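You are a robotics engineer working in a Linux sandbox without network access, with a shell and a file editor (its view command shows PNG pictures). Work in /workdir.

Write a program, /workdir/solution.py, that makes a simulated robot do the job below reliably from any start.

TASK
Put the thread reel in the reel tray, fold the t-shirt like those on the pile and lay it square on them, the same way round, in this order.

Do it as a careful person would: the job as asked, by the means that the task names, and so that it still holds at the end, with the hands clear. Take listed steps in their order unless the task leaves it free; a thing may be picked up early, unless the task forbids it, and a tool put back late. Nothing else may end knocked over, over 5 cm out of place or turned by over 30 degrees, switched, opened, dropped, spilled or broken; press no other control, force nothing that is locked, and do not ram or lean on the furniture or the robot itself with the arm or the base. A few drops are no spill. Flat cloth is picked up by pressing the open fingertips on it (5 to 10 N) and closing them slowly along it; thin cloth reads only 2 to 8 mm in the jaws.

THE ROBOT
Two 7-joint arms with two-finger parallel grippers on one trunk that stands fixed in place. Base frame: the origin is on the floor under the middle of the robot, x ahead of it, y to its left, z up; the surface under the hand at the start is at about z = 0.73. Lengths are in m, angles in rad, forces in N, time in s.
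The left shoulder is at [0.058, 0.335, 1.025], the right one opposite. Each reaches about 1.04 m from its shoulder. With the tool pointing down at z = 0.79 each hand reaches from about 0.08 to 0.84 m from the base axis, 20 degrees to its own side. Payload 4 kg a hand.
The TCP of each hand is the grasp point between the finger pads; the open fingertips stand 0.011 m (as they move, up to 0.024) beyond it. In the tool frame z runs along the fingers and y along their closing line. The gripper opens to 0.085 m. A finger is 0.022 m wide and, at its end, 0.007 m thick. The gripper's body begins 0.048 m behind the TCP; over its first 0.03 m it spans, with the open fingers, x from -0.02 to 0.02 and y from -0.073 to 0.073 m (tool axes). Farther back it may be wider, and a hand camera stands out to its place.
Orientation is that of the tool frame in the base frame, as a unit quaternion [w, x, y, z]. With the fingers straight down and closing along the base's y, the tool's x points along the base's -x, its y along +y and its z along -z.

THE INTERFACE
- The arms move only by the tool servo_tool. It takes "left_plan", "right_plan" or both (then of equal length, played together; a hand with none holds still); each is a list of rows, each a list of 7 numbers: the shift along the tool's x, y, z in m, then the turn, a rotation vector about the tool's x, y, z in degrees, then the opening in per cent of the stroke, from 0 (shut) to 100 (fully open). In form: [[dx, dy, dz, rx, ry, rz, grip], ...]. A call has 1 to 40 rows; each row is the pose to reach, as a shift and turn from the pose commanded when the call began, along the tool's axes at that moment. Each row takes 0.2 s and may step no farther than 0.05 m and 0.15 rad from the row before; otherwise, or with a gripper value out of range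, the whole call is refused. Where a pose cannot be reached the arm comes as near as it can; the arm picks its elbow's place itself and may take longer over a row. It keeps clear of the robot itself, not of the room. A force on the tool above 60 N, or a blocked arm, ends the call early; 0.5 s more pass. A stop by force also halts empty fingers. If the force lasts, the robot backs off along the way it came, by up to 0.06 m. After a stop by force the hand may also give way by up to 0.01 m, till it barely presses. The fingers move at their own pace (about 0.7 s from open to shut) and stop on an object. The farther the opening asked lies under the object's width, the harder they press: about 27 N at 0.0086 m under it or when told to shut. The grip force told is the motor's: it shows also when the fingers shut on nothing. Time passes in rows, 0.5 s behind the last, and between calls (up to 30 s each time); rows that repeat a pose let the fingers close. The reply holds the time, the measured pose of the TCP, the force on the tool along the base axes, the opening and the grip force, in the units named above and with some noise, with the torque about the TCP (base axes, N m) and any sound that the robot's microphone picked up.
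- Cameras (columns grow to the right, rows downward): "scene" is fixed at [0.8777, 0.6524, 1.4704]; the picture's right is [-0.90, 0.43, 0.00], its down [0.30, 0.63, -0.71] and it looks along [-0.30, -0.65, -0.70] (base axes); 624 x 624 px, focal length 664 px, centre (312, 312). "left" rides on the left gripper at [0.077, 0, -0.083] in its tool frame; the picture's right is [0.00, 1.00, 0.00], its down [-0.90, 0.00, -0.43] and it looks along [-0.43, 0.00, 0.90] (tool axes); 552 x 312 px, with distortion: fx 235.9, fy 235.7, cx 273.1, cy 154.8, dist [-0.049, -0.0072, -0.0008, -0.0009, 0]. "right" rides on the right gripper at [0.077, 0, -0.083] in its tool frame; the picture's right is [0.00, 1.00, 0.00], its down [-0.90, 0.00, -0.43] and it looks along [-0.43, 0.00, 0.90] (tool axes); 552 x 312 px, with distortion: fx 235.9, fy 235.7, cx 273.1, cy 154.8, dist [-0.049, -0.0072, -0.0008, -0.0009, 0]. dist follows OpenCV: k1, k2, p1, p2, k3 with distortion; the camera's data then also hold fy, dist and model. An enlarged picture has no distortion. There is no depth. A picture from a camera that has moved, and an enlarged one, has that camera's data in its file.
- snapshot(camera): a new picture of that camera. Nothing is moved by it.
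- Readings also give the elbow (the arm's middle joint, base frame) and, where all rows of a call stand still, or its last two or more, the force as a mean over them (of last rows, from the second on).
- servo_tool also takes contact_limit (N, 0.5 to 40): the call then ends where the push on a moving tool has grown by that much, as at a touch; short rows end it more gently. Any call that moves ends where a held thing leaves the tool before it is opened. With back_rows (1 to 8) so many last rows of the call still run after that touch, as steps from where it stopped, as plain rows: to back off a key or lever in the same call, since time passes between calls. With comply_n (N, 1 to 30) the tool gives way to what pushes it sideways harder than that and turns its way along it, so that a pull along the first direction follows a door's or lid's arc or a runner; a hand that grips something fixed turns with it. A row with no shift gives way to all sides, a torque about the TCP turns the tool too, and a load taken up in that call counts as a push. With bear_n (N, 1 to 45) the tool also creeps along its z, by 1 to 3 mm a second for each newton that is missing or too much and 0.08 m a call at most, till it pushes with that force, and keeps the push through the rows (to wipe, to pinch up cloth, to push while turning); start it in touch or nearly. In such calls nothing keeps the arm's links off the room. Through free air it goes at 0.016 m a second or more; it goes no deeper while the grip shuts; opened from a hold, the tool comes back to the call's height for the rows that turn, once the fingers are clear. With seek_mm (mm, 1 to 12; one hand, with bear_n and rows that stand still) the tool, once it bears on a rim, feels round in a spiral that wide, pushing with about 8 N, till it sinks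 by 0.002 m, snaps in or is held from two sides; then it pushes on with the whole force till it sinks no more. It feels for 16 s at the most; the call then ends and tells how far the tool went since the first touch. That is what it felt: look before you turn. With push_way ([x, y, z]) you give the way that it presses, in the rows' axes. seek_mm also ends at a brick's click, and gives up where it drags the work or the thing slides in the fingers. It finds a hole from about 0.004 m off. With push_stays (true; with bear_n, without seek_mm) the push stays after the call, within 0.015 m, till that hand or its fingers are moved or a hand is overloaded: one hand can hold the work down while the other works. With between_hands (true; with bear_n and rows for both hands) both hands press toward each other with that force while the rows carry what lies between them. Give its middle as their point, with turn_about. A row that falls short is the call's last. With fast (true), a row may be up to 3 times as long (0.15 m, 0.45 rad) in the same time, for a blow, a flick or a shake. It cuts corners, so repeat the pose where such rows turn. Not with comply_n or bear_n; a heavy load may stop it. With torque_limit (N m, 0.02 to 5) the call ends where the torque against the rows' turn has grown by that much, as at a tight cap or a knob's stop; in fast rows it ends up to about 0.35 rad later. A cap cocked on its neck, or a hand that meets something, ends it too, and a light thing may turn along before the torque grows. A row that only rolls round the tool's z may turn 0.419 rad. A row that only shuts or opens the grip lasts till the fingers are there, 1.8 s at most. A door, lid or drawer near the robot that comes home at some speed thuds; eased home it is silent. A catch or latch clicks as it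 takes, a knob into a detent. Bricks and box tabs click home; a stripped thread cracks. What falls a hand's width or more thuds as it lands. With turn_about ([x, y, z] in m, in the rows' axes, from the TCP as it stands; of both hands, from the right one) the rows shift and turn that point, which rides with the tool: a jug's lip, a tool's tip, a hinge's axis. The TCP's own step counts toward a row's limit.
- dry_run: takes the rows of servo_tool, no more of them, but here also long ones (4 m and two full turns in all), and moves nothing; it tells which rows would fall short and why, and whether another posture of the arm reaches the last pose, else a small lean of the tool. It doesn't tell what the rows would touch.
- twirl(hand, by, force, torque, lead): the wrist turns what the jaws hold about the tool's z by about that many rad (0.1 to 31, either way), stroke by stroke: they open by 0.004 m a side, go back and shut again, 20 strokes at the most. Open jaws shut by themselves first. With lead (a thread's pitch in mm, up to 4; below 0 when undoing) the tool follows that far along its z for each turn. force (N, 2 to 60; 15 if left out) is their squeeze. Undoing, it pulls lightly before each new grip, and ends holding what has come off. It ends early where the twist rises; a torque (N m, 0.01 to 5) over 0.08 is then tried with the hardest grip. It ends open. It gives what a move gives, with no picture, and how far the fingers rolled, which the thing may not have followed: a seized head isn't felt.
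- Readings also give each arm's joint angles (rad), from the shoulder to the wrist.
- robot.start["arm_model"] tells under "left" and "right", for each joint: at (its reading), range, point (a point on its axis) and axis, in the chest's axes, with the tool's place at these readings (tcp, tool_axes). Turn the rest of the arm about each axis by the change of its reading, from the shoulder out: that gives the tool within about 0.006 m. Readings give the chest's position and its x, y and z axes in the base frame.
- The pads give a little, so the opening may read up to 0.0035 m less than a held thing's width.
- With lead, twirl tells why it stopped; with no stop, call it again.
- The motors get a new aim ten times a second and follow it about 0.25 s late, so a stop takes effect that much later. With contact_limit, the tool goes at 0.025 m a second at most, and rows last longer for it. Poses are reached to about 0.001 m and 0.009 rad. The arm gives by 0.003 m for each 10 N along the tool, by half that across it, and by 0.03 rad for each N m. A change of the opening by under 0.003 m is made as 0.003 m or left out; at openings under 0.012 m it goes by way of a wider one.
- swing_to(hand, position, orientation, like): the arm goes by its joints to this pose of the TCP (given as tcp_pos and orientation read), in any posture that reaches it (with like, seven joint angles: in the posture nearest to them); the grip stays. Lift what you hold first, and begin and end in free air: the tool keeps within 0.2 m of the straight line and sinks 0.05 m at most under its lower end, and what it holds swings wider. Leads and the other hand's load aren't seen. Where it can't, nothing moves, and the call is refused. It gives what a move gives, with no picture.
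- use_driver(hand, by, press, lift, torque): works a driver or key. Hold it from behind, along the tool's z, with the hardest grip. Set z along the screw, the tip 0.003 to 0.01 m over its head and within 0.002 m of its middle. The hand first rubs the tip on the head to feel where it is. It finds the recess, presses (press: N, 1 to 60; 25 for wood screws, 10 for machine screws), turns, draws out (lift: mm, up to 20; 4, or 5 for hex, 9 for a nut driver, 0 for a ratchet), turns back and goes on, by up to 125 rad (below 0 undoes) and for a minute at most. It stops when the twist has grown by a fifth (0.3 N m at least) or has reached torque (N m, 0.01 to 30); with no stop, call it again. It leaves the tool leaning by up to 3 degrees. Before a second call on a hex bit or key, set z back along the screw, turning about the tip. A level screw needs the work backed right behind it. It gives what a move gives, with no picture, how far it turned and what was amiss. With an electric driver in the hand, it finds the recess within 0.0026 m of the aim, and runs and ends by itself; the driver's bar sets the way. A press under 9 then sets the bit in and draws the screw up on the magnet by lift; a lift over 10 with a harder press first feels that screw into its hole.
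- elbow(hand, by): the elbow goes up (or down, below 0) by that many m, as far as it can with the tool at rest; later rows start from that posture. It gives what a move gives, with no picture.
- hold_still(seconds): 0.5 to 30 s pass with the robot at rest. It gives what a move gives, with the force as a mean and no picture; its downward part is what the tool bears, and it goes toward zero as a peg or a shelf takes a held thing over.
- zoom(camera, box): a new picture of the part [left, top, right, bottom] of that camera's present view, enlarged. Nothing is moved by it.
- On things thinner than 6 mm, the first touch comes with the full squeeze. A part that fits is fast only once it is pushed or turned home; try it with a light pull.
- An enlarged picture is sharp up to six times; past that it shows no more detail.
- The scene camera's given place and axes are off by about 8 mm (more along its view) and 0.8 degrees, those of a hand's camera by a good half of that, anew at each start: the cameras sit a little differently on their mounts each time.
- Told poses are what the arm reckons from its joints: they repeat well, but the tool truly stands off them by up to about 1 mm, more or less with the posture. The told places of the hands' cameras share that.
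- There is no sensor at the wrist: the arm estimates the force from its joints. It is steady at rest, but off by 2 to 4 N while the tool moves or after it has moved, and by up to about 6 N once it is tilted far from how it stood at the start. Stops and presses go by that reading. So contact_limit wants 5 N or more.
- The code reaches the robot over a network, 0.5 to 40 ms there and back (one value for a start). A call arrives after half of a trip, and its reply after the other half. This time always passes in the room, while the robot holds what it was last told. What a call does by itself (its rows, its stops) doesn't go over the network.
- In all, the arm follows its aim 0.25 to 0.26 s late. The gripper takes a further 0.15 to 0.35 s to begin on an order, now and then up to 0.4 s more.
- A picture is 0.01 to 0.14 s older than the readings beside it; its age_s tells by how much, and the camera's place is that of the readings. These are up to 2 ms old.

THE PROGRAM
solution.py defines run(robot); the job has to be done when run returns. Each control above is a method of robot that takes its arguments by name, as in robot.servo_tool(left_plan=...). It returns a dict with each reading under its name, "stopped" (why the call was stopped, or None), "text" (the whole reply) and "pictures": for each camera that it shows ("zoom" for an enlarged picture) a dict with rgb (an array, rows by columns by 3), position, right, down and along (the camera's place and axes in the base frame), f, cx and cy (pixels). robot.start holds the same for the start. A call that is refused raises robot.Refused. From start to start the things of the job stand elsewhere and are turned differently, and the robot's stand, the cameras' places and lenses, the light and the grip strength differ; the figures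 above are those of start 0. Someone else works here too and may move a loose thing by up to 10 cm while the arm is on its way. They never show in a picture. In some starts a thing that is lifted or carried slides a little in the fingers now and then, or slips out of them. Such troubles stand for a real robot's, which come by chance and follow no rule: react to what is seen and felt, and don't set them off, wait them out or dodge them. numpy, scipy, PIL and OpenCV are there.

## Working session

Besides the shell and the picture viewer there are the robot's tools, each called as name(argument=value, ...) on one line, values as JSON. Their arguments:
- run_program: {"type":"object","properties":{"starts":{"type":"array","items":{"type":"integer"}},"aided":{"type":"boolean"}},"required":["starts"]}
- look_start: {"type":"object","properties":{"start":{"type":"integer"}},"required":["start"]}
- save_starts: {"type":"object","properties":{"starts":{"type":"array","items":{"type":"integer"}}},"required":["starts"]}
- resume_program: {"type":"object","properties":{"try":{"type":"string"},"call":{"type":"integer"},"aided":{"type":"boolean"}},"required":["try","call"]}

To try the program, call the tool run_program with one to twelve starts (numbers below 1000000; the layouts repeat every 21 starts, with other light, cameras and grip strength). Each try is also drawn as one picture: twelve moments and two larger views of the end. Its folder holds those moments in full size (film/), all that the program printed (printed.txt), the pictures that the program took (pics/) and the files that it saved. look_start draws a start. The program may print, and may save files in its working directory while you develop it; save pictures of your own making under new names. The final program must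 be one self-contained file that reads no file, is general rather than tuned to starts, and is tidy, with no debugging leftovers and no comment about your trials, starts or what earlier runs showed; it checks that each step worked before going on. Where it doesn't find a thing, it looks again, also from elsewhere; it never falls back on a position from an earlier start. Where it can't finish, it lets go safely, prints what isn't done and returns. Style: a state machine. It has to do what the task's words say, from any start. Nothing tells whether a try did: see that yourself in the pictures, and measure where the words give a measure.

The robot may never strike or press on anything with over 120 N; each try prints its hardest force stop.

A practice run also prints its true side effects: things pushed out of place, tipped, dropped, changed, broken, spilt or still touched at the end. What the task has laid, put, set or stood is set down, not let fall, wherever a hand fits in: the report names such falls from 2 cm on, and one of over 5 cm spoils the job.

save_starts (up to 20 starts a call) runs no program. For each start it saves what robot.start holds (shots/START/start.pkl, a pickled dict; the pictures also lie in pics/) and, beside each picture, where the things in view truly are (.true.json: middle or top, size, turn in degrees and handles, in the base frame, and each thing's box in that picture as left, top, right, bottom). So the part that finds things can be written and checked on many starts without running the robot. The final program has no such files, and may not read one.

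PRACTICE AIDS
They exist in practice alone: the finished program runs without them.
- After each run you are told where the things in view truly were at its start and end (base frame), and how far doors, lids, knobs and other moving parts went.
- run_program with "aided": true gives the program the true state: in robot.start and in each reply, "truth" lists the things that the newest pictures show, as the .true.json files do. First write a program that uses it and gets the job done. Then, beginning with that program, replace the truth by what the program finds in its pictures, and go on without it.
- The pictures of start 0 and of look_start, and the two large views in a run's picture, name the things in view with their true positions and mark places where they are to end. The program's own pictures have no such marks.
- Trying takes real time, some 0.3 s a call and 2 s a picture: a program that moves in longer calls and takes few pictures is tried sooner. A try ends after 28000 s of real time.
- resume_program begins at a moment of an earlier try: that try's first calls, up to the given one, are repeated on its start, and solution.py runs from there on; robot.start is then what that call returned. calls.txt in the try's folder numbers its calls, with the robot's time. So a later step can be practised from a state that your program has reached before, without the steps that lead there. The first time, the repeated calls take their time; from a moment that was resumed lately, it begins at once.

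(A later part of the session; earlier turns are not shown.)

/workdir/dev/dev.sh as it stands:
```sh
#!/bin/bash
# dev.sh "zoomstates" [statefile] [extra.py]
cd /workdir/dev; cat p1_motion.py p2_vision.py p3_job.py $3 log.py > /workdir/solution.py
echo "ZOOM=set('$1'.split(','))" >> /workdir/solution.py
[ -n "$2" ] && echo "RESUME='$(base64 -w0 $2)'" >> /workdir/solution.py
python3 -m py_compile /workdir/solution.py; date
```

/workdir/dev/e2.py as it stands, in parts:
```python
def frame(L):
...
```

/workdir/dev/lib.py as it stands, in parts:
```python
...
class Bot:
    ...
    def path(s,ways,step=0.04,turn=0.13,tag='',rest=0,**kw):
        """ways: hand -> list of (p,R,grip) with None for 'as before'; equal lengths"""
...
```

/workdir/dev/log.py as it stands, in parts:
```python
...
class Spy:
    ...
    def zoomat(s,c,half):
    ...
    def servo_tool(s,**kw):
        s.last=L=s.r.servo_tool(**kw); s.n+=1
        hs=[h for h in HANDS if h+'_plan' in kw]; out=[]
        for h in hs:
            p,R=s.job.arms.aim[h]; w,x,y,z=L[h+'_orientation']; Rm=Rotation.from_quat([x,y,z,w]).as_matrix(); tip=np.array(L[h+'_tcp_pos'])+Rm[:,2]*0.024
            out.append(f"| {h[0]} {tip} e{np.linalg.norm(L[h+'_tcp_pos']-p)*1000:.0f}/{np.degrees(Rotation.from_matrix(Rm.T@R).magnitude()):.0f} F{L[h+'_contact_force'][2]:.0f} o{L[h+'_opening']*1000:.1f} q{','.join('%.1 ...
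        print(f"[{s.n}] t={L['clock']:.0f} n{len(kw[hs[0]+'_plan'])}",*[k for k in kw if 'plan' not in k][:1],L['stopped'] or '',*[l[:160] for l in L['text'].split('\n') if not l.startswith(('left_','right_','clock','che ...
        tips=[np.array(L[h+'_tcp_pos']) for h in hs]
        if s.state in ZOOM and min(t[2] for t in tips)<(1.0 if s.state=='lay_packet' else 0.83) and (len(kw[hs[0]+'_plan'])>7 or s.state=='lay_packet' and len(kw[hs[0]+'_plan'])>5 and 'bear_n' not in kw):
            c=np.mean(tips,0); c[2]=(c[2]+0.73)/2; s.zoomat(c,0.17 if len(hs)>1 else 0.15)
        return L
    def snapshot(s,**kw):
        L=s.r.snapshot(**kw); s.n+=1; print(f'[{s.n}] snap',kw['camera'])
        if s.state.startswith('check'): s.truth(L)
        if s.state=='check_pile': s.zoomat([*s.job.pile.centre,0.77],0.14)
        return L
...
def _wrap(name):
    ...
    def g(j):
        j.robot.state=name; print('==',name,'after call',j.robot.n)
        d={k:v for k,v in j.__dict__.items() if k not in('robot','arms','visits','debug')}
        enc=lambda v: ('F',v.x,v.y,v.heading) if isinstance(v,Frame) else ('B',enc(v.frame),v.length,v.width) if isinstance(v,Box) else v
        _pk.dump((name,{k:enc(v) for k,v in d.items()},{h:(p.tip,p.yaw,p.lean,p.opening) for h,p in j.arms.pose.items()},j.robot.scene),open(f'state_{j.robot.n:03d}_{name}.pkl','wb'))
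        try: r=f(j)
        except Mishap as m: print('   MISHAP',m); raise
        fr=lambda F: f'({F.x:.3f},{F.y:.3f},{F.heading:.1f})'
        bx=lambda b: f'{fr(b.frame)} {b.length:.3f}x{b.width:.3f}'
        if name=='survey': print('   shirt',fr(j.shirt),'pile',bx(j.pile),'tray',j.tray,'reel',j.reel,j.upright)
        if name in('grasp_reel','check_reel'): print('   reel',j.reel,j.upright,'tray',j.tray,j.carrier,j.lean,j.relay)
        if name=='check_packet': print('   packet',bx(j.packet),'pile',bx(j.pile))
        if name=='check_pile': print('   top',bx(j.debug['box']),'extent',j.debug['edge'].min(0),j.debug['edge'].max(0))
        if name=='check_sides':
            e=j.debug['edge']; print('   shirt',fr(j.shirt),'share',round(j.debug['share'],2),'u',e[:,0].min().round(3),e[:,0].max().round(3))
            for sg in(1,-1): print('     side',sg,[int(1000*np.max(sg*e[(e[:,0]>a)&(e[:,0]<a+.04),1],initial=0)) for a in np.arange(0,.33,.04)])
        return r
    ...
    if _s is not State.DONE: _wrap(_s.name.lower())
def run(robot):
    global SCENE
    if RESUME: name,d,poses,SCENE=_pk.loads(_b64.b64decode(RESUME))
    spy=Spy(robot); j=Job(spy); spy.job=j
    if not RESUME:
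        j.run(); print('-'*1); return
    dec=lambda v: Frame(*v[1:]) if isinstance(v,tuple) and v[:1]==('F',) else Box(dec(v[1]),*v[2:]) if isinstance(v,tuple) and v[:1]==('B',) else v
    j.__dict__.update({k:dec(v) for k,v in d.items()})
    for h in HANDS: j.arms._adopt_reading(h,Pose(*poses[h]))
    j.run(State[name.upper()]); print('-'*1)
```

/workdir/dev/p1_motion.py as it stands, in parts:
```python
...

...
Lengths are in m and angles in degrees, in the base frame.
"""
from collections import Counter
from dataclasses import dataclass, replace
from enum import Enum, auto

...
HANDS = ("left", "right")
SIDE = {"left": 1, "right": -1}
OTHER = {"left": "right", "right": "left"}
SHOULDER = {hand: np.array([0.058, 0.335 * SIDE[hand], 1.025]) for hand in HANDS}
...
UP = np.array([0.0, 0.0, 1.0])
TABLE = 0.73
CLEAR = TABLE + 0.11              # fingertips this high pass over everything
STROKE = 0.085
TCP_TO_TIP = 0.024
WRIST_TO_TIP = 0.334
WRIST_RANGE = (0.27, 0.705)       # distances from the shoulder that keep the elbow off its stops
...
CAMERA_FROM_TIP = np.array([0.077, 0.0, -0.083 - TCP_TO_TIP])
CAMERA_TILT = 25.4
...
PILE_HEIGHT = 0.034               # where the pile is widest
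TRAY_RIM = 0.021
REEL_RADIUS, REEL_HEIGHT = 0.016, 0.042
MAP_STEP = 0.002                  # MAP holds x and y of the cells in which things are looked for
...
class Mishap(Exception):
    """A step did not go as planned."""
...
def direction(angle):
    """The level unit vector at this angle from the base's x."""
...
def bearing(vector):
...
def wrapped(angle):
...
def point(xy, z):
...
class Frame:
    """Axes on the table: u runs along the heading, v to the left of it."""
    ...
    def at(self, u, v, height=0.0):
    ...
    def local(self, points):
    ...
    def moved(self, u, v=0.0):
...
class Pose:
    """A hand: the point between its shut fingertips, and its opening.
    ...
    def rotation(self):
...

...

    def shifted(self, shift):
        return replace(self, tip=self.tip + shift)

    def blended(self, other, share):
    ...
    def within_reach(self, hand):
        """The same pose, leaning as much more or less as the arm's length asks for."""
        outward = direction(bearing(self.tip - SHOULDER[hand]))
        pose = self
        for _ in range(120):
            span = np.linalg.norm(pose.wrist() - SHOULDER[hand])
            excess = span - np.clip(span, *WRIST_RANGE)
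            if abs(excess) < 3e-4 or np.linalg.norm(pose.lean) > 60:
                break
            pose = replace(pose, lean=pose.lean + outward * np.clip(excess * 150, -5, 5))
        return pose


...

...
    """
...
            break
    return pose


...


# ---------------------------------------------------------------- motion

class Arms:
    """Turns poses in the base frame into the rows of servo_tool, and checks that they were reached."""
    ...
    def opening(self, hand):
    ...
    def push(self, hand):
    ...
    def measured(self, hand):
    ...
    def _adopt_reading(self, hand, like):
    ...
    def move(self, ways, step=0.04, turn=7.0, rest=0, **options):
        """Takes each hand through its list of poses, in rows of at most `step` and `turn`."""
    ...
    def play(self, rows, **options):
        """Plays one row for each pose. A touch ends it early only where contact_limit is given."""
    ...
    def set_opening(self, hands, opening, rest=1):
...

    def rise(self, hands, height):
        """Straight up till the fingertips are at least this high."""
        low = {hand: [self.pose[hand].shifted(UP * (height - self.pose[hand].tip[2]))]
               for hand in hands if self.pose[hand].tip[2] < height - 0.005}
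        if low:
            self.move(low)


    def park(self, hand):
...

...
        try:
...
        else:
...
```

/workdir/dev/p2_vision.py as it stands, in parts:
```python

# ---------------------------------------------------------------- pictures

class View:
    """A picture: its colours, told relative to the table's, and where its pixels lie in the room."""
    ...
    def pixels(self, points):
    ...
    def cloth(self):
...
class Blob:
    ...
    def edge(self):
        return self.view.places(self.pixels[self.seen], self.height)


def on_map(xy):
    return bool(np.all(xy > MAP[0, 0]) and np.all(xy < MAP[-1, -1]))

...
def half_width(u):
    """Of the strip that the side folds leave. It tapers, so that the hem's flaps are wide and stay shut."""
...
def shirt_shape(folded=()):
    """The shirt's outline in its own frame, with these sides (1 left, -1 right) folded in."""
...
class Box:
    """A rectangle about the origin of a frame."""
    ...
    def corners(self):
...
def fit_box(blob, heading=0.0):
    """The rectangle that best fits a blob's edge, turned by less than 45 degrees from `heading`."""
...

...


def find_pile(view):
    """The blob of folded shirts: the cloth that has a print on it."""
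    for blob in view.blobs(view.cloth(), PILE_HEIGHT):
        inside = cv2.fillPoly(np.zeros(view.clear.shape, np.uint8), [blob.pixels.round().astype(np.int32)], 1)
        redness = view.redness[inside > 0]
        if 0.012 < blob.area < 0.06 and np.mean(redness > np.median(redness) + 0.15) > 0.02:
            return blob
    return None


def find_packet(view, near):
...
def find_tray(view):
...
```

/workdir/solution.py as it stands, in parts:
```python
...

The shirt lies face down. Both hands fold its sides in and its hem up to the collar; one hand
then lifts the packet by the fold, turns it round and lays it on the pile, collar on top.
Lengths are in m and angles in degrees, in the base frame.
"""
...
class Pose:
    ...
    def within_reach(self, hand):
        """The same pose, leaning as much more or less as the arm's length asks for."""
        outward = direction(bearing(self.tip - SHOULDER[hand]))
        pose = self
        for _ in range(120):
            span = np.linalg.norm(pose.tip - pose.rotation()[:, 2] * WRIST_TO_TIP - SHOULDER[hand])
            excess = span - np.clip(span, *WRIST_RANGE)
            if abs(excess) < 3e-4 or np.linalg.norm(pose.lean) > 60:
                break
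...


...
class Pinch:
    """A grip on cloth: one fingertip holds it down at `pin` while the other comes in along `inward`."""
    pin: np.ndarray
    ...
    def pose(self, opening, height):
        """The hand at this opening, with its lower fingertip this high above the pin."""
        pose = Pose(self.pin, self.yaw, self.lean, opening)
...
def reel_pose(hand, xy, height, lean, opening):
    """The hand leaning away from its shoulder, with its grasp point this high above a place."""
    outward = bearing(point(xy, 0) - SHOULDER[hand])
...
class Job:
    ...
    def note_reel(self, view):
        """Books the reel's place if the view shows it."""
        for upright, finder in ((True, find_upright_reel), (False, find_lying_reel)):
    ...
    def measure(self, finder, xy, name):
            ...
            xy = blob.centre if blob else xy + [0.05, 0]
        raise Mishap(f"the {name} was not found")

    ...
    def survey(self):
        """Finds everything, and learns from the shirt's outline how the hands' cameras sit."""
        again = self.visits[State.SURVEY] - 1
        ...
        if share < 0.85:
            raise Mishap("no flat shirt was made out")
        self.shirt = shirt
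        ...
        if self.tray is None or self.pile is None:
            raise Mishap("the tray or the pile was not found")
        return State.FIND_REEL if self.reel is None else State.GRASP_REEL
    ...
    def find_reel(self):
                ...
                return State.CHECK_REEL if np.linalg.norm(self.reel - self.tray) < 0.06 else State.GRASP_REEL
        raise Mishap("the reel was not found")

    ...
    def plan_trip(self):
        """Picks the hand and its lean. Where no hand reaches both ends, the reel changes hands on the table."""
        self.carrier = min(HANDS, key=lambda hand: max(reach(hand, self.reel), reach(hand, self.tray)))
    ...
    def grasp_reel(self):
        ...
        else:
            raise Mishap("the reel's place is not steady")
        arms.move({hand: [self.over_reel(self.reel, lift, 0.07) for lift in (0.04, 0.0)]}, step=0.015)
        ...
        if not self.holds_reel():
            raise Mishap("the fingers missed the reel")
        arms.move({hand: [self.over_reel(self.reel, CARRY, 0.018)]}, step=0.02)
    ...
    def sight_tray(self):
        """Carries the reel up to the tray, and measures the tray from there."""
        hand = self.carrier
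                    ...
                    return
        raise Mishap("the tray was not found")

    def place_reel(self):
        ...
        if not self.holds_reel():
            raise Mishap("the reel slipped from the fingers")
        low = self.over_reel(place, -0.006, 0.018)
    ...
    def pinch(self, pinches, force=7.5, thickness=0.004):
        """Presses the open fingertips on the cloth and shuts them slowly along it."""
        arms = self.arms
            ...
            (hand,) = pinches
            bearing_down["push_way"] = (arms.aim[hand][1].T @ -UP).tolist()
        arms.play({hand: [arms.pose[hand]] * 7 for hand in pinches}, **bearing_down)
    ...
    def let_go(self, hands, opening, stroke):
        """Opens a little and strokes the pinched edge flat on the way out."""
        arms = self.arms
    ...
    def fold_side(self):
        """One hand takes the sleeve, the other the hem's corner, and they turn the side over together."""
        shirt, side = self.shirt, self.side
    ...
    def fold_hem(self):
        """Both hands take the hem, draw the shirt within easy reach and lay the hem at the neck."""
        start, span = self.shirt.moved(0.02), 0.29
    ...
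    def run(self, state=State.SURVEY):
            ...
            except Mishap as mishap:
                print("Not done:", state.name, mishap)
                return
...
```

View /workdir/pics/s.jpg

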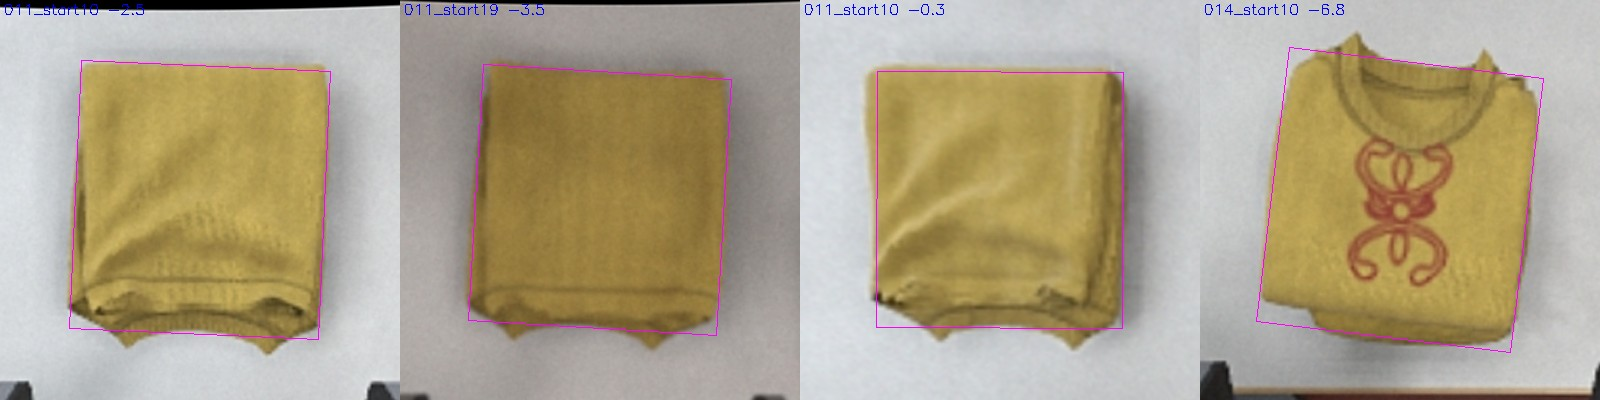

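```bash
cd /workdir/dev; cp p3_job.py p3_v2.py; python3 - <<'E'
s=open('p1_motion.py').read()
s=s.replace('''The shirt lies face down. Both hands fold its sides in and its hem up to the collar; one hand
then lifts the packet by the fold, turns it round and lays it on the pile, collar on top.
''','''The shirt lies face down. Both hands fold its sides in and its hem up to the collar. One hand
slides the packet half round; then both take it by its shoulders and turn it over onto the pile.
''')
s=s.replace('''WRIST_RANGE = (0.27, 0.705)       # distances from the shoulder that keep the elbow off its stops
''','''WRIST_RANGE = (0.27, 0.705)       # distances from the shoulder that keep the elbow off its stops
UPPER_ARM = 0.42
''')
s=s.replace('''    def shifted(self, shift):
        return replace(self, tip=self.tip + shift)
''','''    def wrist(self):
        return self.tip - self.rotation()[:, 2] * WRIST_TO_TIP

    def shifted(self, shift):
        return replace(self, tip=self.tip + shift)
''')
s=s.replace("np.linalg.norm(pose.tip - pose.rotation()[:, 2] * WRIST_TO_TIP - SHOULDER[hand])","np.linalg.norm(pose.wrist() - SHOULDER[hand])")
a=s.index('def looking_down'); b=s.index('# ---------------------------------------------------------------- motion')
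s=s[:a]+'''def looking_down(hand, xy, height):
    """The pose in which the hand's camera sees a place from above, clear of the fingers.

    Near the robot the hand turns aside: an upper arm that passes the vertical may flip over.
    """
    for heading in (0, 30 * SIDE[hand], 60 * SIDE[hand]):
        camera = point(xy, TABLE + height) - 0.15 * height * direction(heading)
        pose = Pose(camera, heading + 180 * SIDE[hand], direction(heading) * CAMERA_TILT, STROKE)
        pose = pose.shifted(-pose.rotation() @ CAMERA_FROM_TIP)
        if np.linalg.norm(pose.wrist() - SHOULDER[hand] - UPPER_ARM * UP) > 0.36:
            break
    return pose


def parked(hand):
    return Pose(np.array([0.42, 0.39 * SIDE[hand], TABLE + 0.22]), 180 * SIDE[hand], 0 * UP, STROKE)


'''+s[b:]
s+='''
    def park(self, hand):
        if np.linalg.norm(self.pose[hand].tip - parked(hand).tip) > 0.01:
            self.rise(HANDS, CLEAR)
            self.move({hand: [parked(hand)]})

    def unwind(self, hand):
        """Parks the arm by its joints, in its everyday posture."""
        pose = parked(hand)
        x, y, z, w = Rotation.from_matrix(pose.rotation()).as_quat()
        try:
            self.reading = self.robot.swing_to(hand=hand, position=(pose.tip + TCP_TO_TIP * UP).tolist(),
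                                               orientation=[w, x, y, z], like=EVERYDAY_POSTURE[hand])
        except self.robot.Refused:
            self.park(hand)
        else:
            self._adopt_reading(hand, replace(pose, opening=self.opening(hand)))
'''
s=s.replace('''STROKE = 0.085
''','''CLEAR = TABLE + 0.11              # fingertips this high pass over everything
STROKE = 0.085
''')
s=s.replace('''UPPER_ARM = 0.42
''','''UPPER_ARM = 0.42
EVERYDAY_POSTURE = {hand: [0.15 * SIDE[hand], 0.3, 0.0, 1.95, 0.0, 0.9, -0.5] for hand in HANDS}
''')
open('p1_motion.py','w').write(s)

s=open('p2_vision.py').read()
s=s.replace('''def find_pile(view):''','''def squared_to_fold(box, blob):
    """The box, turned to match the side that its frame points away from."""
    u, v = box.frame.local(blob.edge()).T
    fold = (np.abs(u + box.length / 2) < 0.012) & (np.abs(v) < 0.4 * box.width)
    slope = np.polyfit(v[fold], u[fold], 1)[0] if fold.sum() > 20 else 0.0
    return replace(box, frame=replace(box.frame, heading=box.frame.heading - np.degrees(slope)))


def find_pile(view):''')
open('p2_vision.py','w').write(s)
E
python3 - <<'E'
import sys; sys.path.insert(0,'/workdir/dev')
exec(open('/workdir/dev/lib.py').read())
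print([k for k in dir() if not k.startswith('_')])
E
sed -n 1,70p lib.py; grep -h "park\|0.426 0.369" ../runs/014_start10/printed.txt | head -3
```

```text
['ARM', 'Bot', 'DOWN', 'HANDS', 'Kin', 'Q0', 'Rot', 'SCENE13', 'SH', 'Z', 'at', 'az', 'cv2', 'kin', 'np', 'pct', 'pickle', 'pinch', 'reachable', 'report', 'rotz', 'shirt_truth', 'swing', 'sys', 'time', 'tipl', 'tipof', 'tool', 'unit', 'unwind']
import time, pickle
import numpy as np, cv2
from scipy.spatial.transform import Rotation as Rot
HANDS=('left','right')
DOWN=np.diag([-1.,1,-1])
Z=np.array([0,0,1.])
def rotz(a): return Rot.from_rotvec([0,0,np.radians(a)]).as_matrix()
def tool(yaw=0,lean=0,toward=0):
    """fingers down, turned by yaw, tips leaning by `lean` degrees toward azimuth `toward`"""
    t=np.radians(toward); ax=np.array([np.sin(t),-np.cos(t),0])
    return Rot.from_rotvec(ax*np.radians(lean)).as_matrix()@rotz(yaw)@DOWN
def tipl(w):
    return np.interp(w,[0,0.02,0.04,0.06,0.085],[0.024,0.0237,0.022,0.0185,0.011])
class Bot:
    def __init__(s,robot):
        s.r=robot; s.last=robot.start; s.cmd={}; s.grip={}; s.t0=time.time(); s.n=0; s.dirty={h:False for h in HANDS}; s.verbose=True
        for h in HANDS:
            s.sync(h); w=s.last[h+'_opening']; s.grip[h]=0 if s.last[h+'_gripper_force']>10 else min(100,w/0.085*100)
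    def pose(s,h):
        q=s.last[h+'_orientation']
        return np.array(s.last[h+'_tcp_pos'],float),Rot.from_quat([q[1],q[2],q[3],q[0]]).as_matrix()
    def sync(s,h): s.cmd[h]=s.pose(h)
    def rows(s,h,track):
        p0,R0=s.cmd[h]
        return [[*map(float,R0.T@(p-p0)),*map(float,np.degrees(Rot.from_matrix(R0.T@R).as_rotvec())),float(g)] for p,R,g in track]
    def play(s,tracks,tag='',**kw):
        n=max(len(t) for t in tracks.values())
        tracks={h:t+[t[-1]]*(n-len(t)) for h,t in tracks.items()}
        for i in range(0,n,40):
            part={h:t[i:i+40] for h,t in tracks.items()}
            s.last=s.r.servo_tool(**{h+'_plan':s.rows(h,t) for h,t in part.items()},**kw); s.n+=1
            for h,t in part.items():
                s.cmd[h]=t[-1][:2]; s.grip[h]=t[-1][2]
            L=s.last
            print(f"[{s.n}] {tag} t={L['clock']}",L['stopped'] or '',*[l for l in L['text'].split('\n') if not l.startswith(('left_','right_','clock','chest','left joints','right joints'))],*[f"| {h[0]} z{L[h+'_tcp_pos'][2]} e{np.linalg.norm(s.pose(h)[0]-s.cmd[h][0])*1000:.0f}/{np.degrees(Rot.from_matrix(s.pose(h)[1].T@s.cmd[h][1]).magnitude()):.0f} Fz{L[h+'_contact_force'][2]} o{L[h+'_opening']*1000:.1f} g{L[h+'_gripper_force']:.0f} q7 {L[h+'_joint angles'][6]:.1f}" for h in part])
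            for h in part:
                if L['stopped'] or 'bear_n' in kw: s.sync(h); s.dirty[h]=True
                elif (s.dirty[h] or np.linalg.norm(s.pose(h)[0]-s.cmd[h][0])>0.004) and L[h+'_contact_force'][2]<3: s.sync(h); s.dirty[h]=False
            if L['stopped']: break
        return s.last
    def path(s,ways,step=0.04,turn=0.13,tag='',rest=0,**kw):
        """ways: hand -> list of (p,R,grip) with None for 'as before'; equal lengths"""
        cur={h:(*s.cmd[h],s.grip[h]) for h in ways}; tr={h:[] for h in ways}
        for k in range(max(len(w) for w in ways.values())):
            nxt={}
            for h,w in ways.items():
                e=w[min(k,len(w)-1)]
                nxt[h]=tuple(c if v is None else v for c,v in zip(cur[h],e))
            rv={h:Rot.from_matrix(nxt[h][1]@cur[h][1].T).as_rotvec() for h in ways}
            n=max(1,max(int(np.ceil(max(np.linalg.norm(nxt[h][0]-cur[h][0])/step,np.linalg.norm(rv[h])/turn))) for h in ways))
            for h in ways:
                for j in range(1,n+1):
                    u=j/n
                    tr[h].append((cur[h][0]+(nxt[h][0]-cur[h][0])*u,Rot.from_rotvec(rv[h]*u).as_matrix()@cur[h][1],cur[h][2]+(nxt[h][2]-cur[h][2])*u))
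            cur=nxt
        for h in tr: tr[h]+= [tr[h][-1]]*rest
        return s.play(tr,tag,**kw)
    def go(s,step=0.04,turn=0.13,tag='',rest=0,opts={},**goals):
        return s.path({h:[g] for h,g in goals.items()},step,turn,tag,rest,**opts)
    def zoom(s,c,half=0.25,cam='scene'):
        pic=s.scene
        d=np.array(c)-pic['position']; z=d@pic['along']
        u=pic['cx']+pic['f']*(d@pic['right'])/z; v=pic['cy']+pic['f']*(d@pic['down'])/z; r=min(311,half*pic['f']/z)
        u=np.clip(u,r,624-r); v=np.clip(v,r,624-r)
        s.n+=1
        return s.r.zoom(camera=cam,box=[int(u-r),int(v-r),int(u+r),int(v+r)])
def shirt_truth(L):
    for t in L.get('truth',[]):
        if t['name']=='yellow t-shirt': return t

[21] t=183 n18  | l [0.426 0.369 0.981] e2/0 F-0 o85.1 q0.1,-0.1,0.2,2.2,-0.1,0.6,0.2 E1.44
```

```bash
cd /workdir/dev; python3 - <<'E'
s=open('p1_motion.py').read()
s=s.replace("EVERYDAY_POSTURE = {hand: [0.15 * SIDE[hand], 0.3, 0.0, 1.95, 0.0, 0.9, -0.5] for hand in HANDS}","EVERYDAY_POSTURE = [0.0, 0.3, 0.0, 1.95, 0.0, 0.9, 0.0]")
s=s.replace("EVERYDAY_POSTURE[hand]","EVERYDAY_POSTURE").replace("orientation=[w, x, y, z]","orientation=[float(q) for q in (w, x, y, z)]")
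open('p1_motion.py','w').write(s)
E
cat > p3_job.py <<'E'


# ---------------------------------------------------------------- the job

REEL_REACH = 0.9
REEL_GRIP = 0.018                 # the opening asked for round the reel
CARRY = 0.06
HELD_CLOTH = 0.0006               # the least that the jaws read on cloth
HELD_PACKET = 0.005               # and on a corner of the packet with all its layers
SLEEVE_PIN, HEM_PIN = (0.257, 0.194), (0.016, 0.1165)
MOST_VISITS = 7


class State(Enum):
    SURVEY = auto()
    FIND_REEL = auto()
    GRASP_REEL = auto()
    PLACE_REEL = auto()
    CHECK_REEL = auto()
    CHECK_SIDES = auto()
    FOLD_SIDE = auto()
    FOLD_HEM = auto()
    CHECK_PACKET = auto()
    TURN_PACKET = auto()
    LIFT_PACKET = auto()
    LAY_PACKET = auto()
    CHECK_PILE = auto()
    DONE = auto()


AFTER_MISHAP = {                  # any other state is simply tried again
    State.GRASP_REEL: State.FIND_REEL,
    State.PLACE_REEL: State.FIND_REEL,
    State.CHECK_REEL: State.FIND_REEL,
    State.FOLD_SIDE: State.CHECK_SIDES,
    State.FOLD_HEM: State.CHECK_SIDES,
    State.TURN_PACKET: State.CHECK_PACKET,
    State.LIFT_PACKET: State.CHECK_PACKET,
    State.LAY_PACKET: State.CHECK_PILE,
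}
DONE_AFTER = {
    "the reel is not in its tray": State.CHECK_REEL,
    "the shirt is not folded": State.FOLD_HEM,
    "the shirt is not square on the pile": State.CHECK_PILE,
}


@dataclass(frozen=True, eq=False)
class Pinch:
    """A grip on cloth: one fingertip holds it down at `pin` while the other comes in along `inward`."""
    pin: np.ndarray
    inward: np.ndarray
    yaw: float
    lean: np.ndarray
    opening: float

    def pose(self, opening, height):
        """The hand at this opening, with its lower fingertip this high above the pin."""
        pose = Pose(self.pin, self.yaw, self.lean, opening)
        across, closing, fingers = pose.rotation().T
        shift = -closing * np.sign(closing @ self.inward) * opening / 2
        shift[2] = height + abs(closing[2]) * (opening / 2 + 0.007) + abs(across[2]) * 0.011
        return pose.shifted(shift + fingers * 1.7 * opening ** 2)       # open fingers are shorter


@dataclass(frozen=True)
class Abreast:
    """Two shut hands that hold an edge side by side, `v` from its middle, their wrists leaning apart."""
    v: float
    yaw: float
    apart: float

    def pose(self, hand, frame, u, height, pitch):
        side = SIDE[hand]
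        lean = pitch * direction(frame.heading) - self.apart * side * direction(frame.heading + 90)
        return Pose(frame.at(u, self.v * side, height), frame.heading + self.yaw * side, lean, 0.0)

    def ways(self, frame, stations):
        """For both hands, the poses at stations given as u, height and pitch."""
        return {hand: [self.pose(hand, frame, *station) for station in stations] for hand in HANDS}


def reach(hand, xy):
    return np.linalg.norm(np.asarray(xy)[:2] - SHOULDER[hand][:2])


def reel_pose(hand, xy, height, lean, opening):
    """The hand leaning away from its shoulder, with its grasp point this high above a place."""
    outward = bearing(point(xy, 0) - SHOULDER[hand])
    pose = Pose(point(xy, TABLE + height), outward + 180 * SIDE[hand], direction(outward) * lean, opening)
    return pose.shifted(pose.rotation()[:, 2] * TCP_TO_TIP)


class Job:
    def __init__(self, robot):
        self.robot = robot
        self.arms = Arms(robot)
        self.visits = Counter()
        self.mount = {hand: np.zeros(6) for hand in HANDS}
        self.shirt = self.pile = self.packet = None
        self.reel = self.tray = None
        self.upright = True
        self.carrier = self.relay = self.lean = None
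        self.side = self.pins = None
        self.folded = ()
        self.tucks = 0
        self.corners = None

    # ------------------------------------------------------------ looking

    def view(self, hand, reply=None):
        picture = (reply or self.robot.snapshot(camera=hand))["pictures"][hand]
        return View(picture, hand, (*self.arms.measured(hand), self.arms.opening(hand)), self.mount[hand])

    def look(self, xy, height):
        """A picture from above a place."""
        hand = "left" if xy[1] > 0.2 else "right"
        self.arms.park(OTHER[hand])
        self.arms.rise([hand], CLEAR)
        self.arms.move({hand: [looking_down(hand, xy, height)]}, rest=1)
        return self.view(hand)

    def note_reel(self, view):
        """Books the reel's place if the view shows it."""
        for upright, finder in ((True, find_upright_reel), (False, find_lying_reel)):
            place = finder(view)
            if place is not None:
                self.reel, self.upright = place, upright
                return True
        return False

    def measure(self, finder, xy, name):
        """The whole blob of a thing near a place, seen from straight above it."""
        for height in (0.33, 0.42, 0.33, 0.42):
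            blob = finder(self.look(xy, height))
            if blob and blob.whole and np.linalg.norm(blob.centre - xy) < 0.03:
                return blob
            xy = blob.centre if blob else xy + [0.05, 0]
        raise Mishap(f"the {name} was not found")

    # ------------------------------------------------------------ survey

    def survey(self):
        """Finds everything, and learns from the shirt's outline how the hands' cameras sit."""
        again = self.visits[State.SURVEY] - 1
        views = [self.view(hand, None if again else self.robot.start) for hand in HANDS]
        self.arms.rise(HANDS, CLEAR)
        x = 0.643 + 0.03 * again * (-1) ** again
        self.arms.move({hand: [looking_down(hand, (x, 0.21 * SIDE[hand]), 0.42)] for hand in HANDS}, rest=1)
        views += [self.view(hand) for hand in HANDS]
        shirt, _, share = fit_shape(views, shirt_shape(), calibrate=True)
        if share < 0.85:
            raise Mishap("no flat shirt was made out")
        self.shirt = shirt
        self.mount = {view.hand: view.mount for view in views}
        for view in views:
            self.note_reel(view)
            tray, pile = find_tray(view), find_pile(view)
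            if tray and (tray.whole or self.tray is None):
                self.tray = tray.centre
            if pile and (pile.whole or self.pile is None):
                self.pile = fit_box(pile)
        if self.tray is None or self.pile is None:
            raise Mishap("the tray or the pile was not found")
        return State.FIND_REEL if self.reel is None else State.GRASP_REEL

    # ------------------------------------------------------------ the reel

    def find_reel(self):
        places = [] if self.reel is None else [self.reel]
        places += [np.array([x, y]) for y in (0.3, 0.0, -0.28) for x in (0.47, 0.72)]
        for place in places:
            if self.note_reel(self.look(place, 0.36)):
                return State.CHECK_REEL if np.linalg.norm(self.reel - self.tray) < 0.06 else State.GRASP_REEL
        raise Mishap("the reel was not found")

    def grasp_height(self):
        return 0.034 if self.upright else 0.028

    def plan_trip(self):
        """Picks the hand and its lean. Where no hand reaches both ends, the reel changes hands on the table."""
        self.carrier = min(HANDS, key=lambda hand: max(reach(hand, self.reel), reach(hand, self.tray)))
        self.relay = None
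        if max(reach(self.carrier, self.reel), reach(self.carrier, self.tray)) > REEL_REACH:
            self.carrier = min(HANDS, key=lambda hand: reach(hand, self.reel))
            self.relay = self.shirt.at(0.11, 0.2 * SIDE[self.carrier])[:2]
        ends = [self.reel, self.tray if self.relay is None else self.relay]
        self.lean = 38.0
        for end in sorted(ends, key=lambda end: reach(self.carrier, end)):
            pose = reel_pose(self.carrier, end, self.grasp_height(), self.lean, STROKE)
            self.lean = np.linalg.norm(pose.within_reach(self.carrier).lean)

    def over_reel(self, xy, lift, opening):
        return reel_pose(self.carrier, xy, self.grasp_height() + lift, self.lean, opening)

    def holds_reel(self):
        return 0.02 < self.arms.opening(self.carrier) < 0.056

    def grasp_reel(self):
        arms = self.arms
        for _ in range(4):
            self.plan_trip()
            hand, aimed = self.carrier, self.reel
            arms.park(OTHER[hand])
            arms.move({hand: [self.over_reel(aimed, lift, STROKE) for lift in (0.11, 0.06)]}, rest=1)
            if not self.note_reel(self.view(hand)):
                return State.FIND_REEL
            if np.linalg.norm(self.reel - aimed) < 0.012:
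                break
        else:
            raise Mishap("the reel's place is not steady")
        arms.move({hand: [self.over_reel(self.reel, lift, 0.07) for lift in (0.04, 0.0)]}, step=0.015)
        arms.set_opening([hand], REEL_GRIP, rest=2)
        if not self.holds_reel():
            raise Mishap("the fingers missed the reel")
        arms.move({hand: [self.over_reel(self.reel, CARRY, REEL_GRIP)]}, step=0.02)
        return State.PLACE_REEL

    def sight_tray(self):
        """Carries the reel up to the tray, and measures the tray from there."""
        hand = self.carrier
        for lift in (CARRY, CARRY, 0.14, 0.14, 0.22):
            outward = direction(bearing(point(self.tray, 0) - SHOULDER[hand]))[:2]
            self.arms.move({hand: [self.over_reel(self.tray - (0.06 + lift) * outward, lift, REEL_GRIP)]},
                           step=0.03, rest=1)
            tray = find_tray(self.view(hand))
            if tray:
                self.tray = tray.centre
                if tray.whole:
                    return
        raise Mishap("the tray was not found")

    def place_reel(self):
        arms, hand = self.arms, self.carrier
        if self.relay is None:
            self.sight_tray()
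        place = self.tray if self.relay is None else self.relay
        arms.move({hand: [self.over_reel(place, lift, REEL_GRIP) for lift in (CARRY, 0.03)]}, step=0.03)
        self.reel = place
        if not self.holds_reel():
            raise Mishap("the reel slipped from the fingers")
        arms.set_down(hand, self.over_reel(place, -0.006, REEL_GRIP))
        arms.set_opening([hand], arms.opening(hand) + 0.02, rest=2)
        arms.rise([hand], CLEAR)
        return State.CHECK_REEL if self.relay is None else State.GRASP_REEL

    def check_reel(self):
        tray = self.measure(find_tray, self.tray, "tray")
        self.tray = tray.centre
        if not self.note_reel(tray.view):
            return State.FIND_REEL
        inside = np.abs(fit_box(tray).frame.local(self.reel)).max() < 0.04
        return State.CHECK_SIDES if inside else State.GRASP_REEL

    # ------------------------------------------------------------ handling cloth

    def pinch(self, pinches, least=HELD_CLOTH):
        """Presses the open fingertips on the cloth and shuts them slowly along it."""
        arms = self.arms
        arms.move({hand: [grip.pose(grip.opening, height) for height in (0.07, 0.035, 0.008)]
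                   for hand, grip in pinches.items()})
        bearing_down = {"bear_n": 7.5}
        if len(pinches) == 1:
            (hand,) = pinches
            bearing_down["push_way"] = (arms.aim[hand][1].T @ -UP).tolist()
        arms.play({hand: [arms.pose[hand]] * 7 for hand in pinches}, **bearing_down)
        rows = {}
        for hand, grip in pinches.items():
            start = grip.pose(grip.opening, 0).tip
            openings = [*np.linspace(grip.opening, 0, 9)[1:], 0, 0]
            rows[hand] = [replace(arms.pose[hand].shifted(grip.pose(max(opening, least + 0.003), 0).tip - start),
                                  opening=opening) for opening in openings]
        arms.play(rows, **bearing_down)
        self.check_hold(pinches, least)

    def pinch_abreast(self, hold, frame, pitch, opening, height=0.0, least=HELD_CLOTH):
        """Pinches the edge at a frame's origin, after turning the hands while they are far apart."""
        self.arms.move({hand: [replace(hold.pose(hand, frame, 0, 0.16, pitch), opening=opening)
                               .shifted(0.1 * direction(90 * SIDE[hand]))] for hand in HANDS})
        poses = {hand: hold.pose(hand, frame, 0, height, pitch) for hand in HANDS}
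        self.pinch({hand: Pinch(pose.tip, direction(frame.heading), pose.yaw, pose.lean, opening)
                    for hand, pose in poses.items()}, least)

    def check_hold(self, hands, least=HELD_CLOTH):
        if min(self.arms.opening(hand) for hand in hands) < least:
            raise Mishap("a hand has no good hold on the cloth")

    def let_go(self, hands, opening, stroke):
        """Opens a little and strokes the pinched edge flat on the way out."""
        arms = self.arms
        arms.set_opening(hands, opening, rest=0)
        arms.move({hand: [arms.pose[hand].shifted(stroke), arms.pose[hand].shifted(stroke + 0.03 * UP)]
                   for hand in hands}, step=0.012)
        arms.rise(hands, CLEAR)

    # ------------------------------------------------------------ folding

    def check_sides(self):
        """Tells from the shirt's outline which side is still to fold, and where to take it."""
        again = self.visits[State.CHECK_SIDES] - 1
        view = self.look(self.shirt.at(0.174 + 0.003 * again * (-1) ** again, 0)[:2], 0.43)
        fits = {folded: fit_shape([view], shirt_shape(folded)) for folded in ((), (-1,), (-1, 1))}
        self.folded = max(fits, key=lambda folded: fits[folded][2])
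        shirt, blobs, share = fits[self.folded]
        if share < 0.6:
            raise Mishap("the shirt's outline was not made out")
        self.shirt = shirt
        u, v = shirt.local(np.vstack([blob.edge() for blob in blobs])).T
        for self.side in (-1, 1):
            far = "left" if self.side > 0 else "right"
            if self.side not in self.folded:
                self.pins = {hand: pin for hand, pin in ((far, SLEEVE_PIN), (OTHER[far], HEM_PIN))
                             if any(blob.covers(shirt.at(pin[0], self.side * pin[1])) for blob in blobs)}
                return State.FOLD_SIDE
            overhang = self.side * v - half_width(u)
            if overhang.max() > 0.025 and self.tucks < 3:
                outermost = overhang > overhang.max() - 0.003
                pin = max(u[outermost].mean(), HEM_PIN[0]), self.side * v[outermost].mean() - 0.017
                self.pins = {far if pin[0] > 0.12 else OTHER[far]: pin}
                self.tucks += 1
                return State.FOLD_SIDE
        return State.FOLD_HEM

    def fold_side(self):
        """One hand takes the sleeve, the other the hem's corner, and they turn the side over together."""
        shirt, side, pins = self.shirt, self.side, self.pins
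        if not pins:
            raise Mishap("the side of the shirt was not made out")
        inward = direction(shirt.heading - 90 * side)
        yaw = {hand: shirt.heading + 180 * SIDE[hand] for hand in pins}
        for hand in set(HANDS) - set(pins):
            self.arms.park(hand)
        self.pinch({hand: Pinch(shirt.at(u, side * v), inward, yaw[hand], 3 * inward, 0.032)
                    for hand, (u, v) in pins.items()})

        def on_arc(hand, angle):
            u, v = pins[hand]
            line = half_width(u) + (0.007 if u > 0.12 else -0.003 if self.folded else 0.002)
            along, up = (v - line) * direction(angle)[:2]
            lean = -20 * np.clip((angle - 60) / 120, 0, 1) * inward
            return Pose(shirt.at(u, side * (line + along), max(0.004 + 0.85 * up, 0.016)), yaw[hand], lean, 0.0)

        self.arms.move({hand: [on_arc(hand, angle) for angle in (15, 45, 70, 90, 110, 135, 160, 180)]
                        for hand in pins}, step=0.02)
        self.let_go(pins, 0.016, 0.028 * inward)
        return State.CHECK_SIDES

    def fold_hem(self):
        """Both hands take the hem, draw the shirt within easy reach and lay the hem at the neck."""
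        hold, start, span = Abreast(0.052, 240, 9), self.shirt.moved(0.02), 0.29
        self.pinch_abreast(hold, start, 4, 0.036, height=0.006)
        draw = np.clip(start.x - 0.3, 0.02, 0.12)
        self.arms.move(hold.ways(start, [(0, 0.02, 0), (-draw, 0.02, 0)]), step=0.015)

        def on_arc(angle):
            along, up = span / 2 * direction(angle)[:2]
            return span / 2 - along - draw, max(0.85 * up, 0.024), -20 * np.clip((angle - 60) / 120, 0, 1)

        self.arms.move(hold.ways(start, [on_arc(angle) for angle in (25, 50, 70, 90, 110, 130, 150, 165, 180)]),
                       step=0.02)
        self.packet = Box(self.shirt.moved(0.26 - draw), 0.165, 0.16)
        self.let_go(HANDS, 0.018, 0.025 * direction(start.heading) + 0.004 * UP)
        return State.CHECK_PACKET

    # ------------------------------------------------------------ onto the pile

    def check_packet(self):
        """Measures the pile and the packet. The packet's frame points from its fold to its collar."""
        self.pile = fit_box(self.measure(find_pile, self.pile.centre, "pile"))
        near = self.packet.centre
        blob = self.measure(lambda view: find_packet(view, near), near, "folded shirt")
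        packet = squared_to_fold(fit_box(blob, self.packet.frame.heading), blob)
        if max(abs(packet.length - self.pile.length), abs(packet.width - self.pile.width)) > 0.05:
            raise Mishap("the folded shirt is not like those on the pile")
        self.packet = packet
        return State.LIFT_PACKET if abs(wrapped(packet.frame.heading - 180)) < 15 else State.TURN_PACKET

    def turn_packet(self):
        """Presses two fingertips on the packet and slides it round, till its fold lies far."""
        arms, hand = self.arms, "right"
        start = replace(self.packet.frame, heading=wrapped(self.packet.frame.heading + 90) - 90)
        goal = Frame(0.55, max(0.0, self.pile.frame.y + 0.235, self.tray[1] + 0.15), -180.0)

        def pressing(frame, height):
            return Pose(frame.at(0.03 - self.packet.length / 2, 0, height), frame.heading, 0 * UP, STROKE)

        arms.move({hand: [pressing(start, 0.11)]}, turn=8)
        arms.move({hand: [pressing(start, 0.0)]})
        arms.play({hand: [arms.pose[hand]] * 5}, bear_n=4)
        height = arms.pose[hand].tip[2] - TABLE
        places = np.linspace([start.x, start.y], [goal.x, goal.y],
                             int(np.hypot(goal.x - start.x, goal.y - start.y) / 0.012) + 2)
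        turn = 1.03 * (goal.heading - start.heading)          # the cloth lags a little
        headings = start.heading + np.linspace(0, turn, int(abs(turn) / 7.3) + 2)
        frames = [Frame(x, y, start.heading) for x, y in places] + [replace(goal, heading=h) for h in headings]
        self.packet = replace(self.packet, frame=goal)
        arms.play({hand: [pressing(frame, height) for frame in frames]}, bear_n=4)
        arms.rise([hand], CLEAR)
        return State.CHECK_PACKET

    def lift_packet(self):
        """Pinches all layers at both shoulders, so that nothing can open, and lifts the packet till it hangs."""
        end = self.packet.frame.moved(self.packet.length / 2 - 0.033)
        end = replace(end, heading=wrapped(end.heading + 180))
        hold = Abreast(self.packet.width / 2 - 0.023, 220, 17)
        self.pinch_abreast(hold, end, 14, 0.048, least=HELD_PACKET)
        self.corners = replace(hold, v=hold.v + 0.004)
        arc = [(0.1 * (1 - direction(angle)[0]), 0.008 + 0.148 * direction(angle)[1], 14 - angle / 9)
               for angle in (10, 30, 50, 70, 90)]
        self.arms.move(self.corners.ways(end, arc + [(0.08, 0.21, -5)]), step=0.02)
        self.check_hold(HANDS)
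        return State.LAY_PACKET

    def lay_packet(self):
        """Brushes the hanging fold over the pile's near edge and draws the packet on till it lies."""
        pile = self.pile.frame
        near, end = -self.pile.length / 2, self.packet.length / 2 - 0.05
        self.arms.move(self.corners.ways(pile, [(near - 0.05, 0.21, -10)]), step=0.02, rest=2)
        self.check_hold(HANDS)
        way = [(near - 0.05, 0.165), (near, 0.155), (near + 0.05, 0.135),
               (end - 0.033, 0.105), (end - 0.011, 0.08), (end, 0.062)]
        self.arms.move(self.corners.ways(pile, [(u, height, -15) for u, height in way]), step=0.012)
        self.let_go(HANDS, 0.025, 0.04 * direction(pile.heading))
        return State.CHECK_PILE

    def check_pile(self):
        """The print has to show on top, with nothing standing far out from the pile as it was."""
        blob = self.measure(lambda view: find_pile(view, STACK_HEIGHT), self.pile.centre, "pile")
        overhang = np.abs(self.pile.frame.local(blob.edge())) - self.pile.corners().max(axis=0)
        if np.percentile(overhang.max(axis=1), 97) > 0.025:
            raise Mishap("the shirt stands out from the pile")
        return State.DONE

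    # ------------------------------------------------------------ the state machine

    def withdraw(self):
        """Sets down whatever a hand holds, lets go of it and parks both arms."""
        arms = self.arms
        for hand in HANDS:
            pose = arms.pose[hand]
            if pose.opening < 0.02 and arms.opening(hand) > pose.opening + HELD_CLOTH and arms.push(hand) < 4:
                with suppress(Mishap):
                    arms.set_down(hand, pose.shifted(UP * (TABLE + 0.01 - pose.tip[2])))
        with suppress(Mishap):
            arms.move({hand: [replace(arms.pose[hand], opening=min(arms.opening(hand) + 0.02, STROKE))]
                       for hand in HANDS}, rest=1)
        for hand in HANDS:
            with suppress(Mishap):
                arms.rise([hand], CLEAR + 0.03)
        for hand in sorted(HANDS, key=lambda hand: -SIDE[hand] * arms.pose[hand].tip[1]):
            with suppress(Mishap):
                arms.unwind(hand)

    def run(self, state=State.SURVEY):
        while state is not State.DONE and self.visits[state] < MOST_VISITS:
            self.visits[state] += 1
            try:
                state = getattr(self, state.name.lower())()
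            except Mishap as mishap:
                print(f"{state.name}: {mishap}")
                self.withdraw()
                state = AFTER_MISHAP.get(state, state)
        if state is not State.DONE:
            self.withdraw()
            print("Not done:", "; ".join(part for part, last in DONE_AFTER.items() if state.value <= last.value))


def run(robot):
    Job(robot).run()
E
python3 - <<'E'
s=open('p1_motion.py').read()
s=s.replace("from collections import Counter\n","from collections import Counter\nfrom contextlib import suppress\n")
s=s.replace('''TRAY_RIM = 0.021
''','''STACK_HEIGHT = 0.052              # the same with the shirt on it
TRAY_RIM = 0.021
''')
s=s.replace('''    def rise(self, hands, height):''','''    def set_down(self, hand, lowest):
        """Lowers the hand till it feels a touch. One high above `lowest` counts when it is felt again."""
        for _ in range(3):
            before = self.pose[hand].tip[2]
            self.move({hand: [lowest]}, step=0.005, contact_limit=6)
            after = self.pose[hand].tip[2]
            if before - after < 0.004 or after - lowest.tip[2] < 0.016:
                return

    def rise(self, hands, height):''')
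open('p1_motion.py','w').write(s)
s=open('p2_vision.py').read()
s=s.replace('''def find_pile(view):''','''def find_pile(view, height=PILE_HEIGHT):''').replace("view.blobs(view.cloth(), PILE_HEIGHT)","view.blobs(view.cloth(), height)")
s=s.replace('''        return self.view.places(self.pixels[self.seen], self.height)
''','''        return self.view.places(self.pixels[self.seen], self.height)

    def covers(self, place):
        return cv2.pointPolygonTest((self.outline * 1000).astype(np.float32), tuple(place[:2] * 1000), False) > 0
''')
open('p2_vision.py','w').write(s)

s=open('log.py').read()
a=s.index("        if name=='check_pile': print('   top'"); b=s.index("        return r\n")
s=s[:a]+'''        if name=='check_sides': print('   shirt',fr(j.shirt),'folded',j.folded,'next',r.name,j.side,j.pins)
'''+s[b:]
s=s.replace("def run(robot):\n    global SCENE",'''_fs=fit_shape
def fit_shape(views,shape,calibrate=False):
    F,blobs,share=_fs(views,shape,calibrate)
    e=F.local(np.vstack([b.edge() for b in blobs]))
    print('     share %.2f'%share,*([[int(1000*np.max(sg*e[(e[:,0]>a)&(e[:,0]<a+.04),1],initial=0)) for a in np.arange(0,.33,.04)] for sg in (1,-1)] if share>.8 else []))
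    return F,blobs,share
_m=Job.measure
def _measure(j,finder,xy,name):
    b=_m(j,finder,xy,name)
    if j.robot.state=='check_pile':
        e=j.pile.frame.local(b.edge()); x=fit_box(b)
        print('   top',j.pile.frame.local(x.centre),'%.1f %.3fx%.3f'%(x.frame.heading-j.pile.frame.heading,x.length,x.width),'extent',e.min(0),e.max(0),'over %.3f'%np.percentile((np.abs(e)-j.pile.corners().max(0)).max(1),97))
    return b
Job.measure=_measure
def run(robot):
    global SCENE''')
s=s.replace("s.state=='lay_packet' else","s.state in('lay_packet','lift_packet') else").replace("if s.state=='check_pile': s.zoomat([*s.job.pile.centre,0.77],0.14)","if s.state=='check_pile': s.zoomat([*s.job.pile.centre,0.77],0.14)")
s=s.replace("and (len(kw[hs[0]+'_plan'])>7 or s.state=='lay_packet' and len(kw[hs[0]+'_plan'])>5 and 'bear_n' not in kw):","and len(kw[hs[0]+'_plan'])>13:")
s=s.replace("if k not in('robot','arms','visits','debug')","if k not in('robot','arms','visits','corners')")
s=s.replace("print('-'*1)","print('-'*2600)")
open('log.py','w').write(s)
E
./dev.sh lift_packet,lay_packet; python3 -m pyflakes /workdir/solution.py 2>&1 | head; cat > /tmp/r.py <<'E'
exec(open('/workdir/solution.py').read())
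for xy,h in(((0.44,-0.24),.33),((0.476,-0.368),.33),((0.448,-0.153),.33),((0.568,-0.185),.33),((0.476,-0.368),.42),((0.49,-0.04),.43),((0.55,0),.33),((0.643,-.21),.42),((0.67,-.29),.33)):
    p=looking_down('right',xy,h); print(xy,h,p.yaw+180,p.tip,p.wrist())
E
python3 /tmp/r.py
```

```text
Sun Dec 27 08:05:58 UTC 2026
python3.13: No module named pyflakes
(0.44, -0.24) 0.33 -60 [ 0.403 -0.177  0.93 ] [ 0.332 -0.053  1.232]
(0.476, -0.368) 0.33 -60 [ 0.439 -0.305  0.93 ] [ 0.368 -0.181  1.232]
(0.448, -0.153) 0.33 -30 [ 0.385 -0.116  0.93 ] [ 0.261 -0.045  1.232]
(0.568, -0.185) 0.33 0 [ 0.495 -0.185  0.93 ] [ 0.352 -0.185  1.232]
(0.476, -0.368) 0.42 -60 [ 0.433 -0.293  1.02 ] [ 0.361 -0.169  1.322]
(0.49, -0.04) 0.43 0 [ 0.402 -0.04   1.03 ] [ 0.259 -0.04   1.332]
(0.55, 0) 0.33 0 [ 0.477 -0.     0.93 ] [ 0.334 -0.     1.232]
(0.643, -0.21) 0.42 0 [ 0.556 -0.21   1.02 ] [ 0.413 -0.21   1.322]
(0.67, -0.29) 0.33 0 [ 0.597 -0.29   0.93 ] [ 0.454 -0.29   1.232]
```

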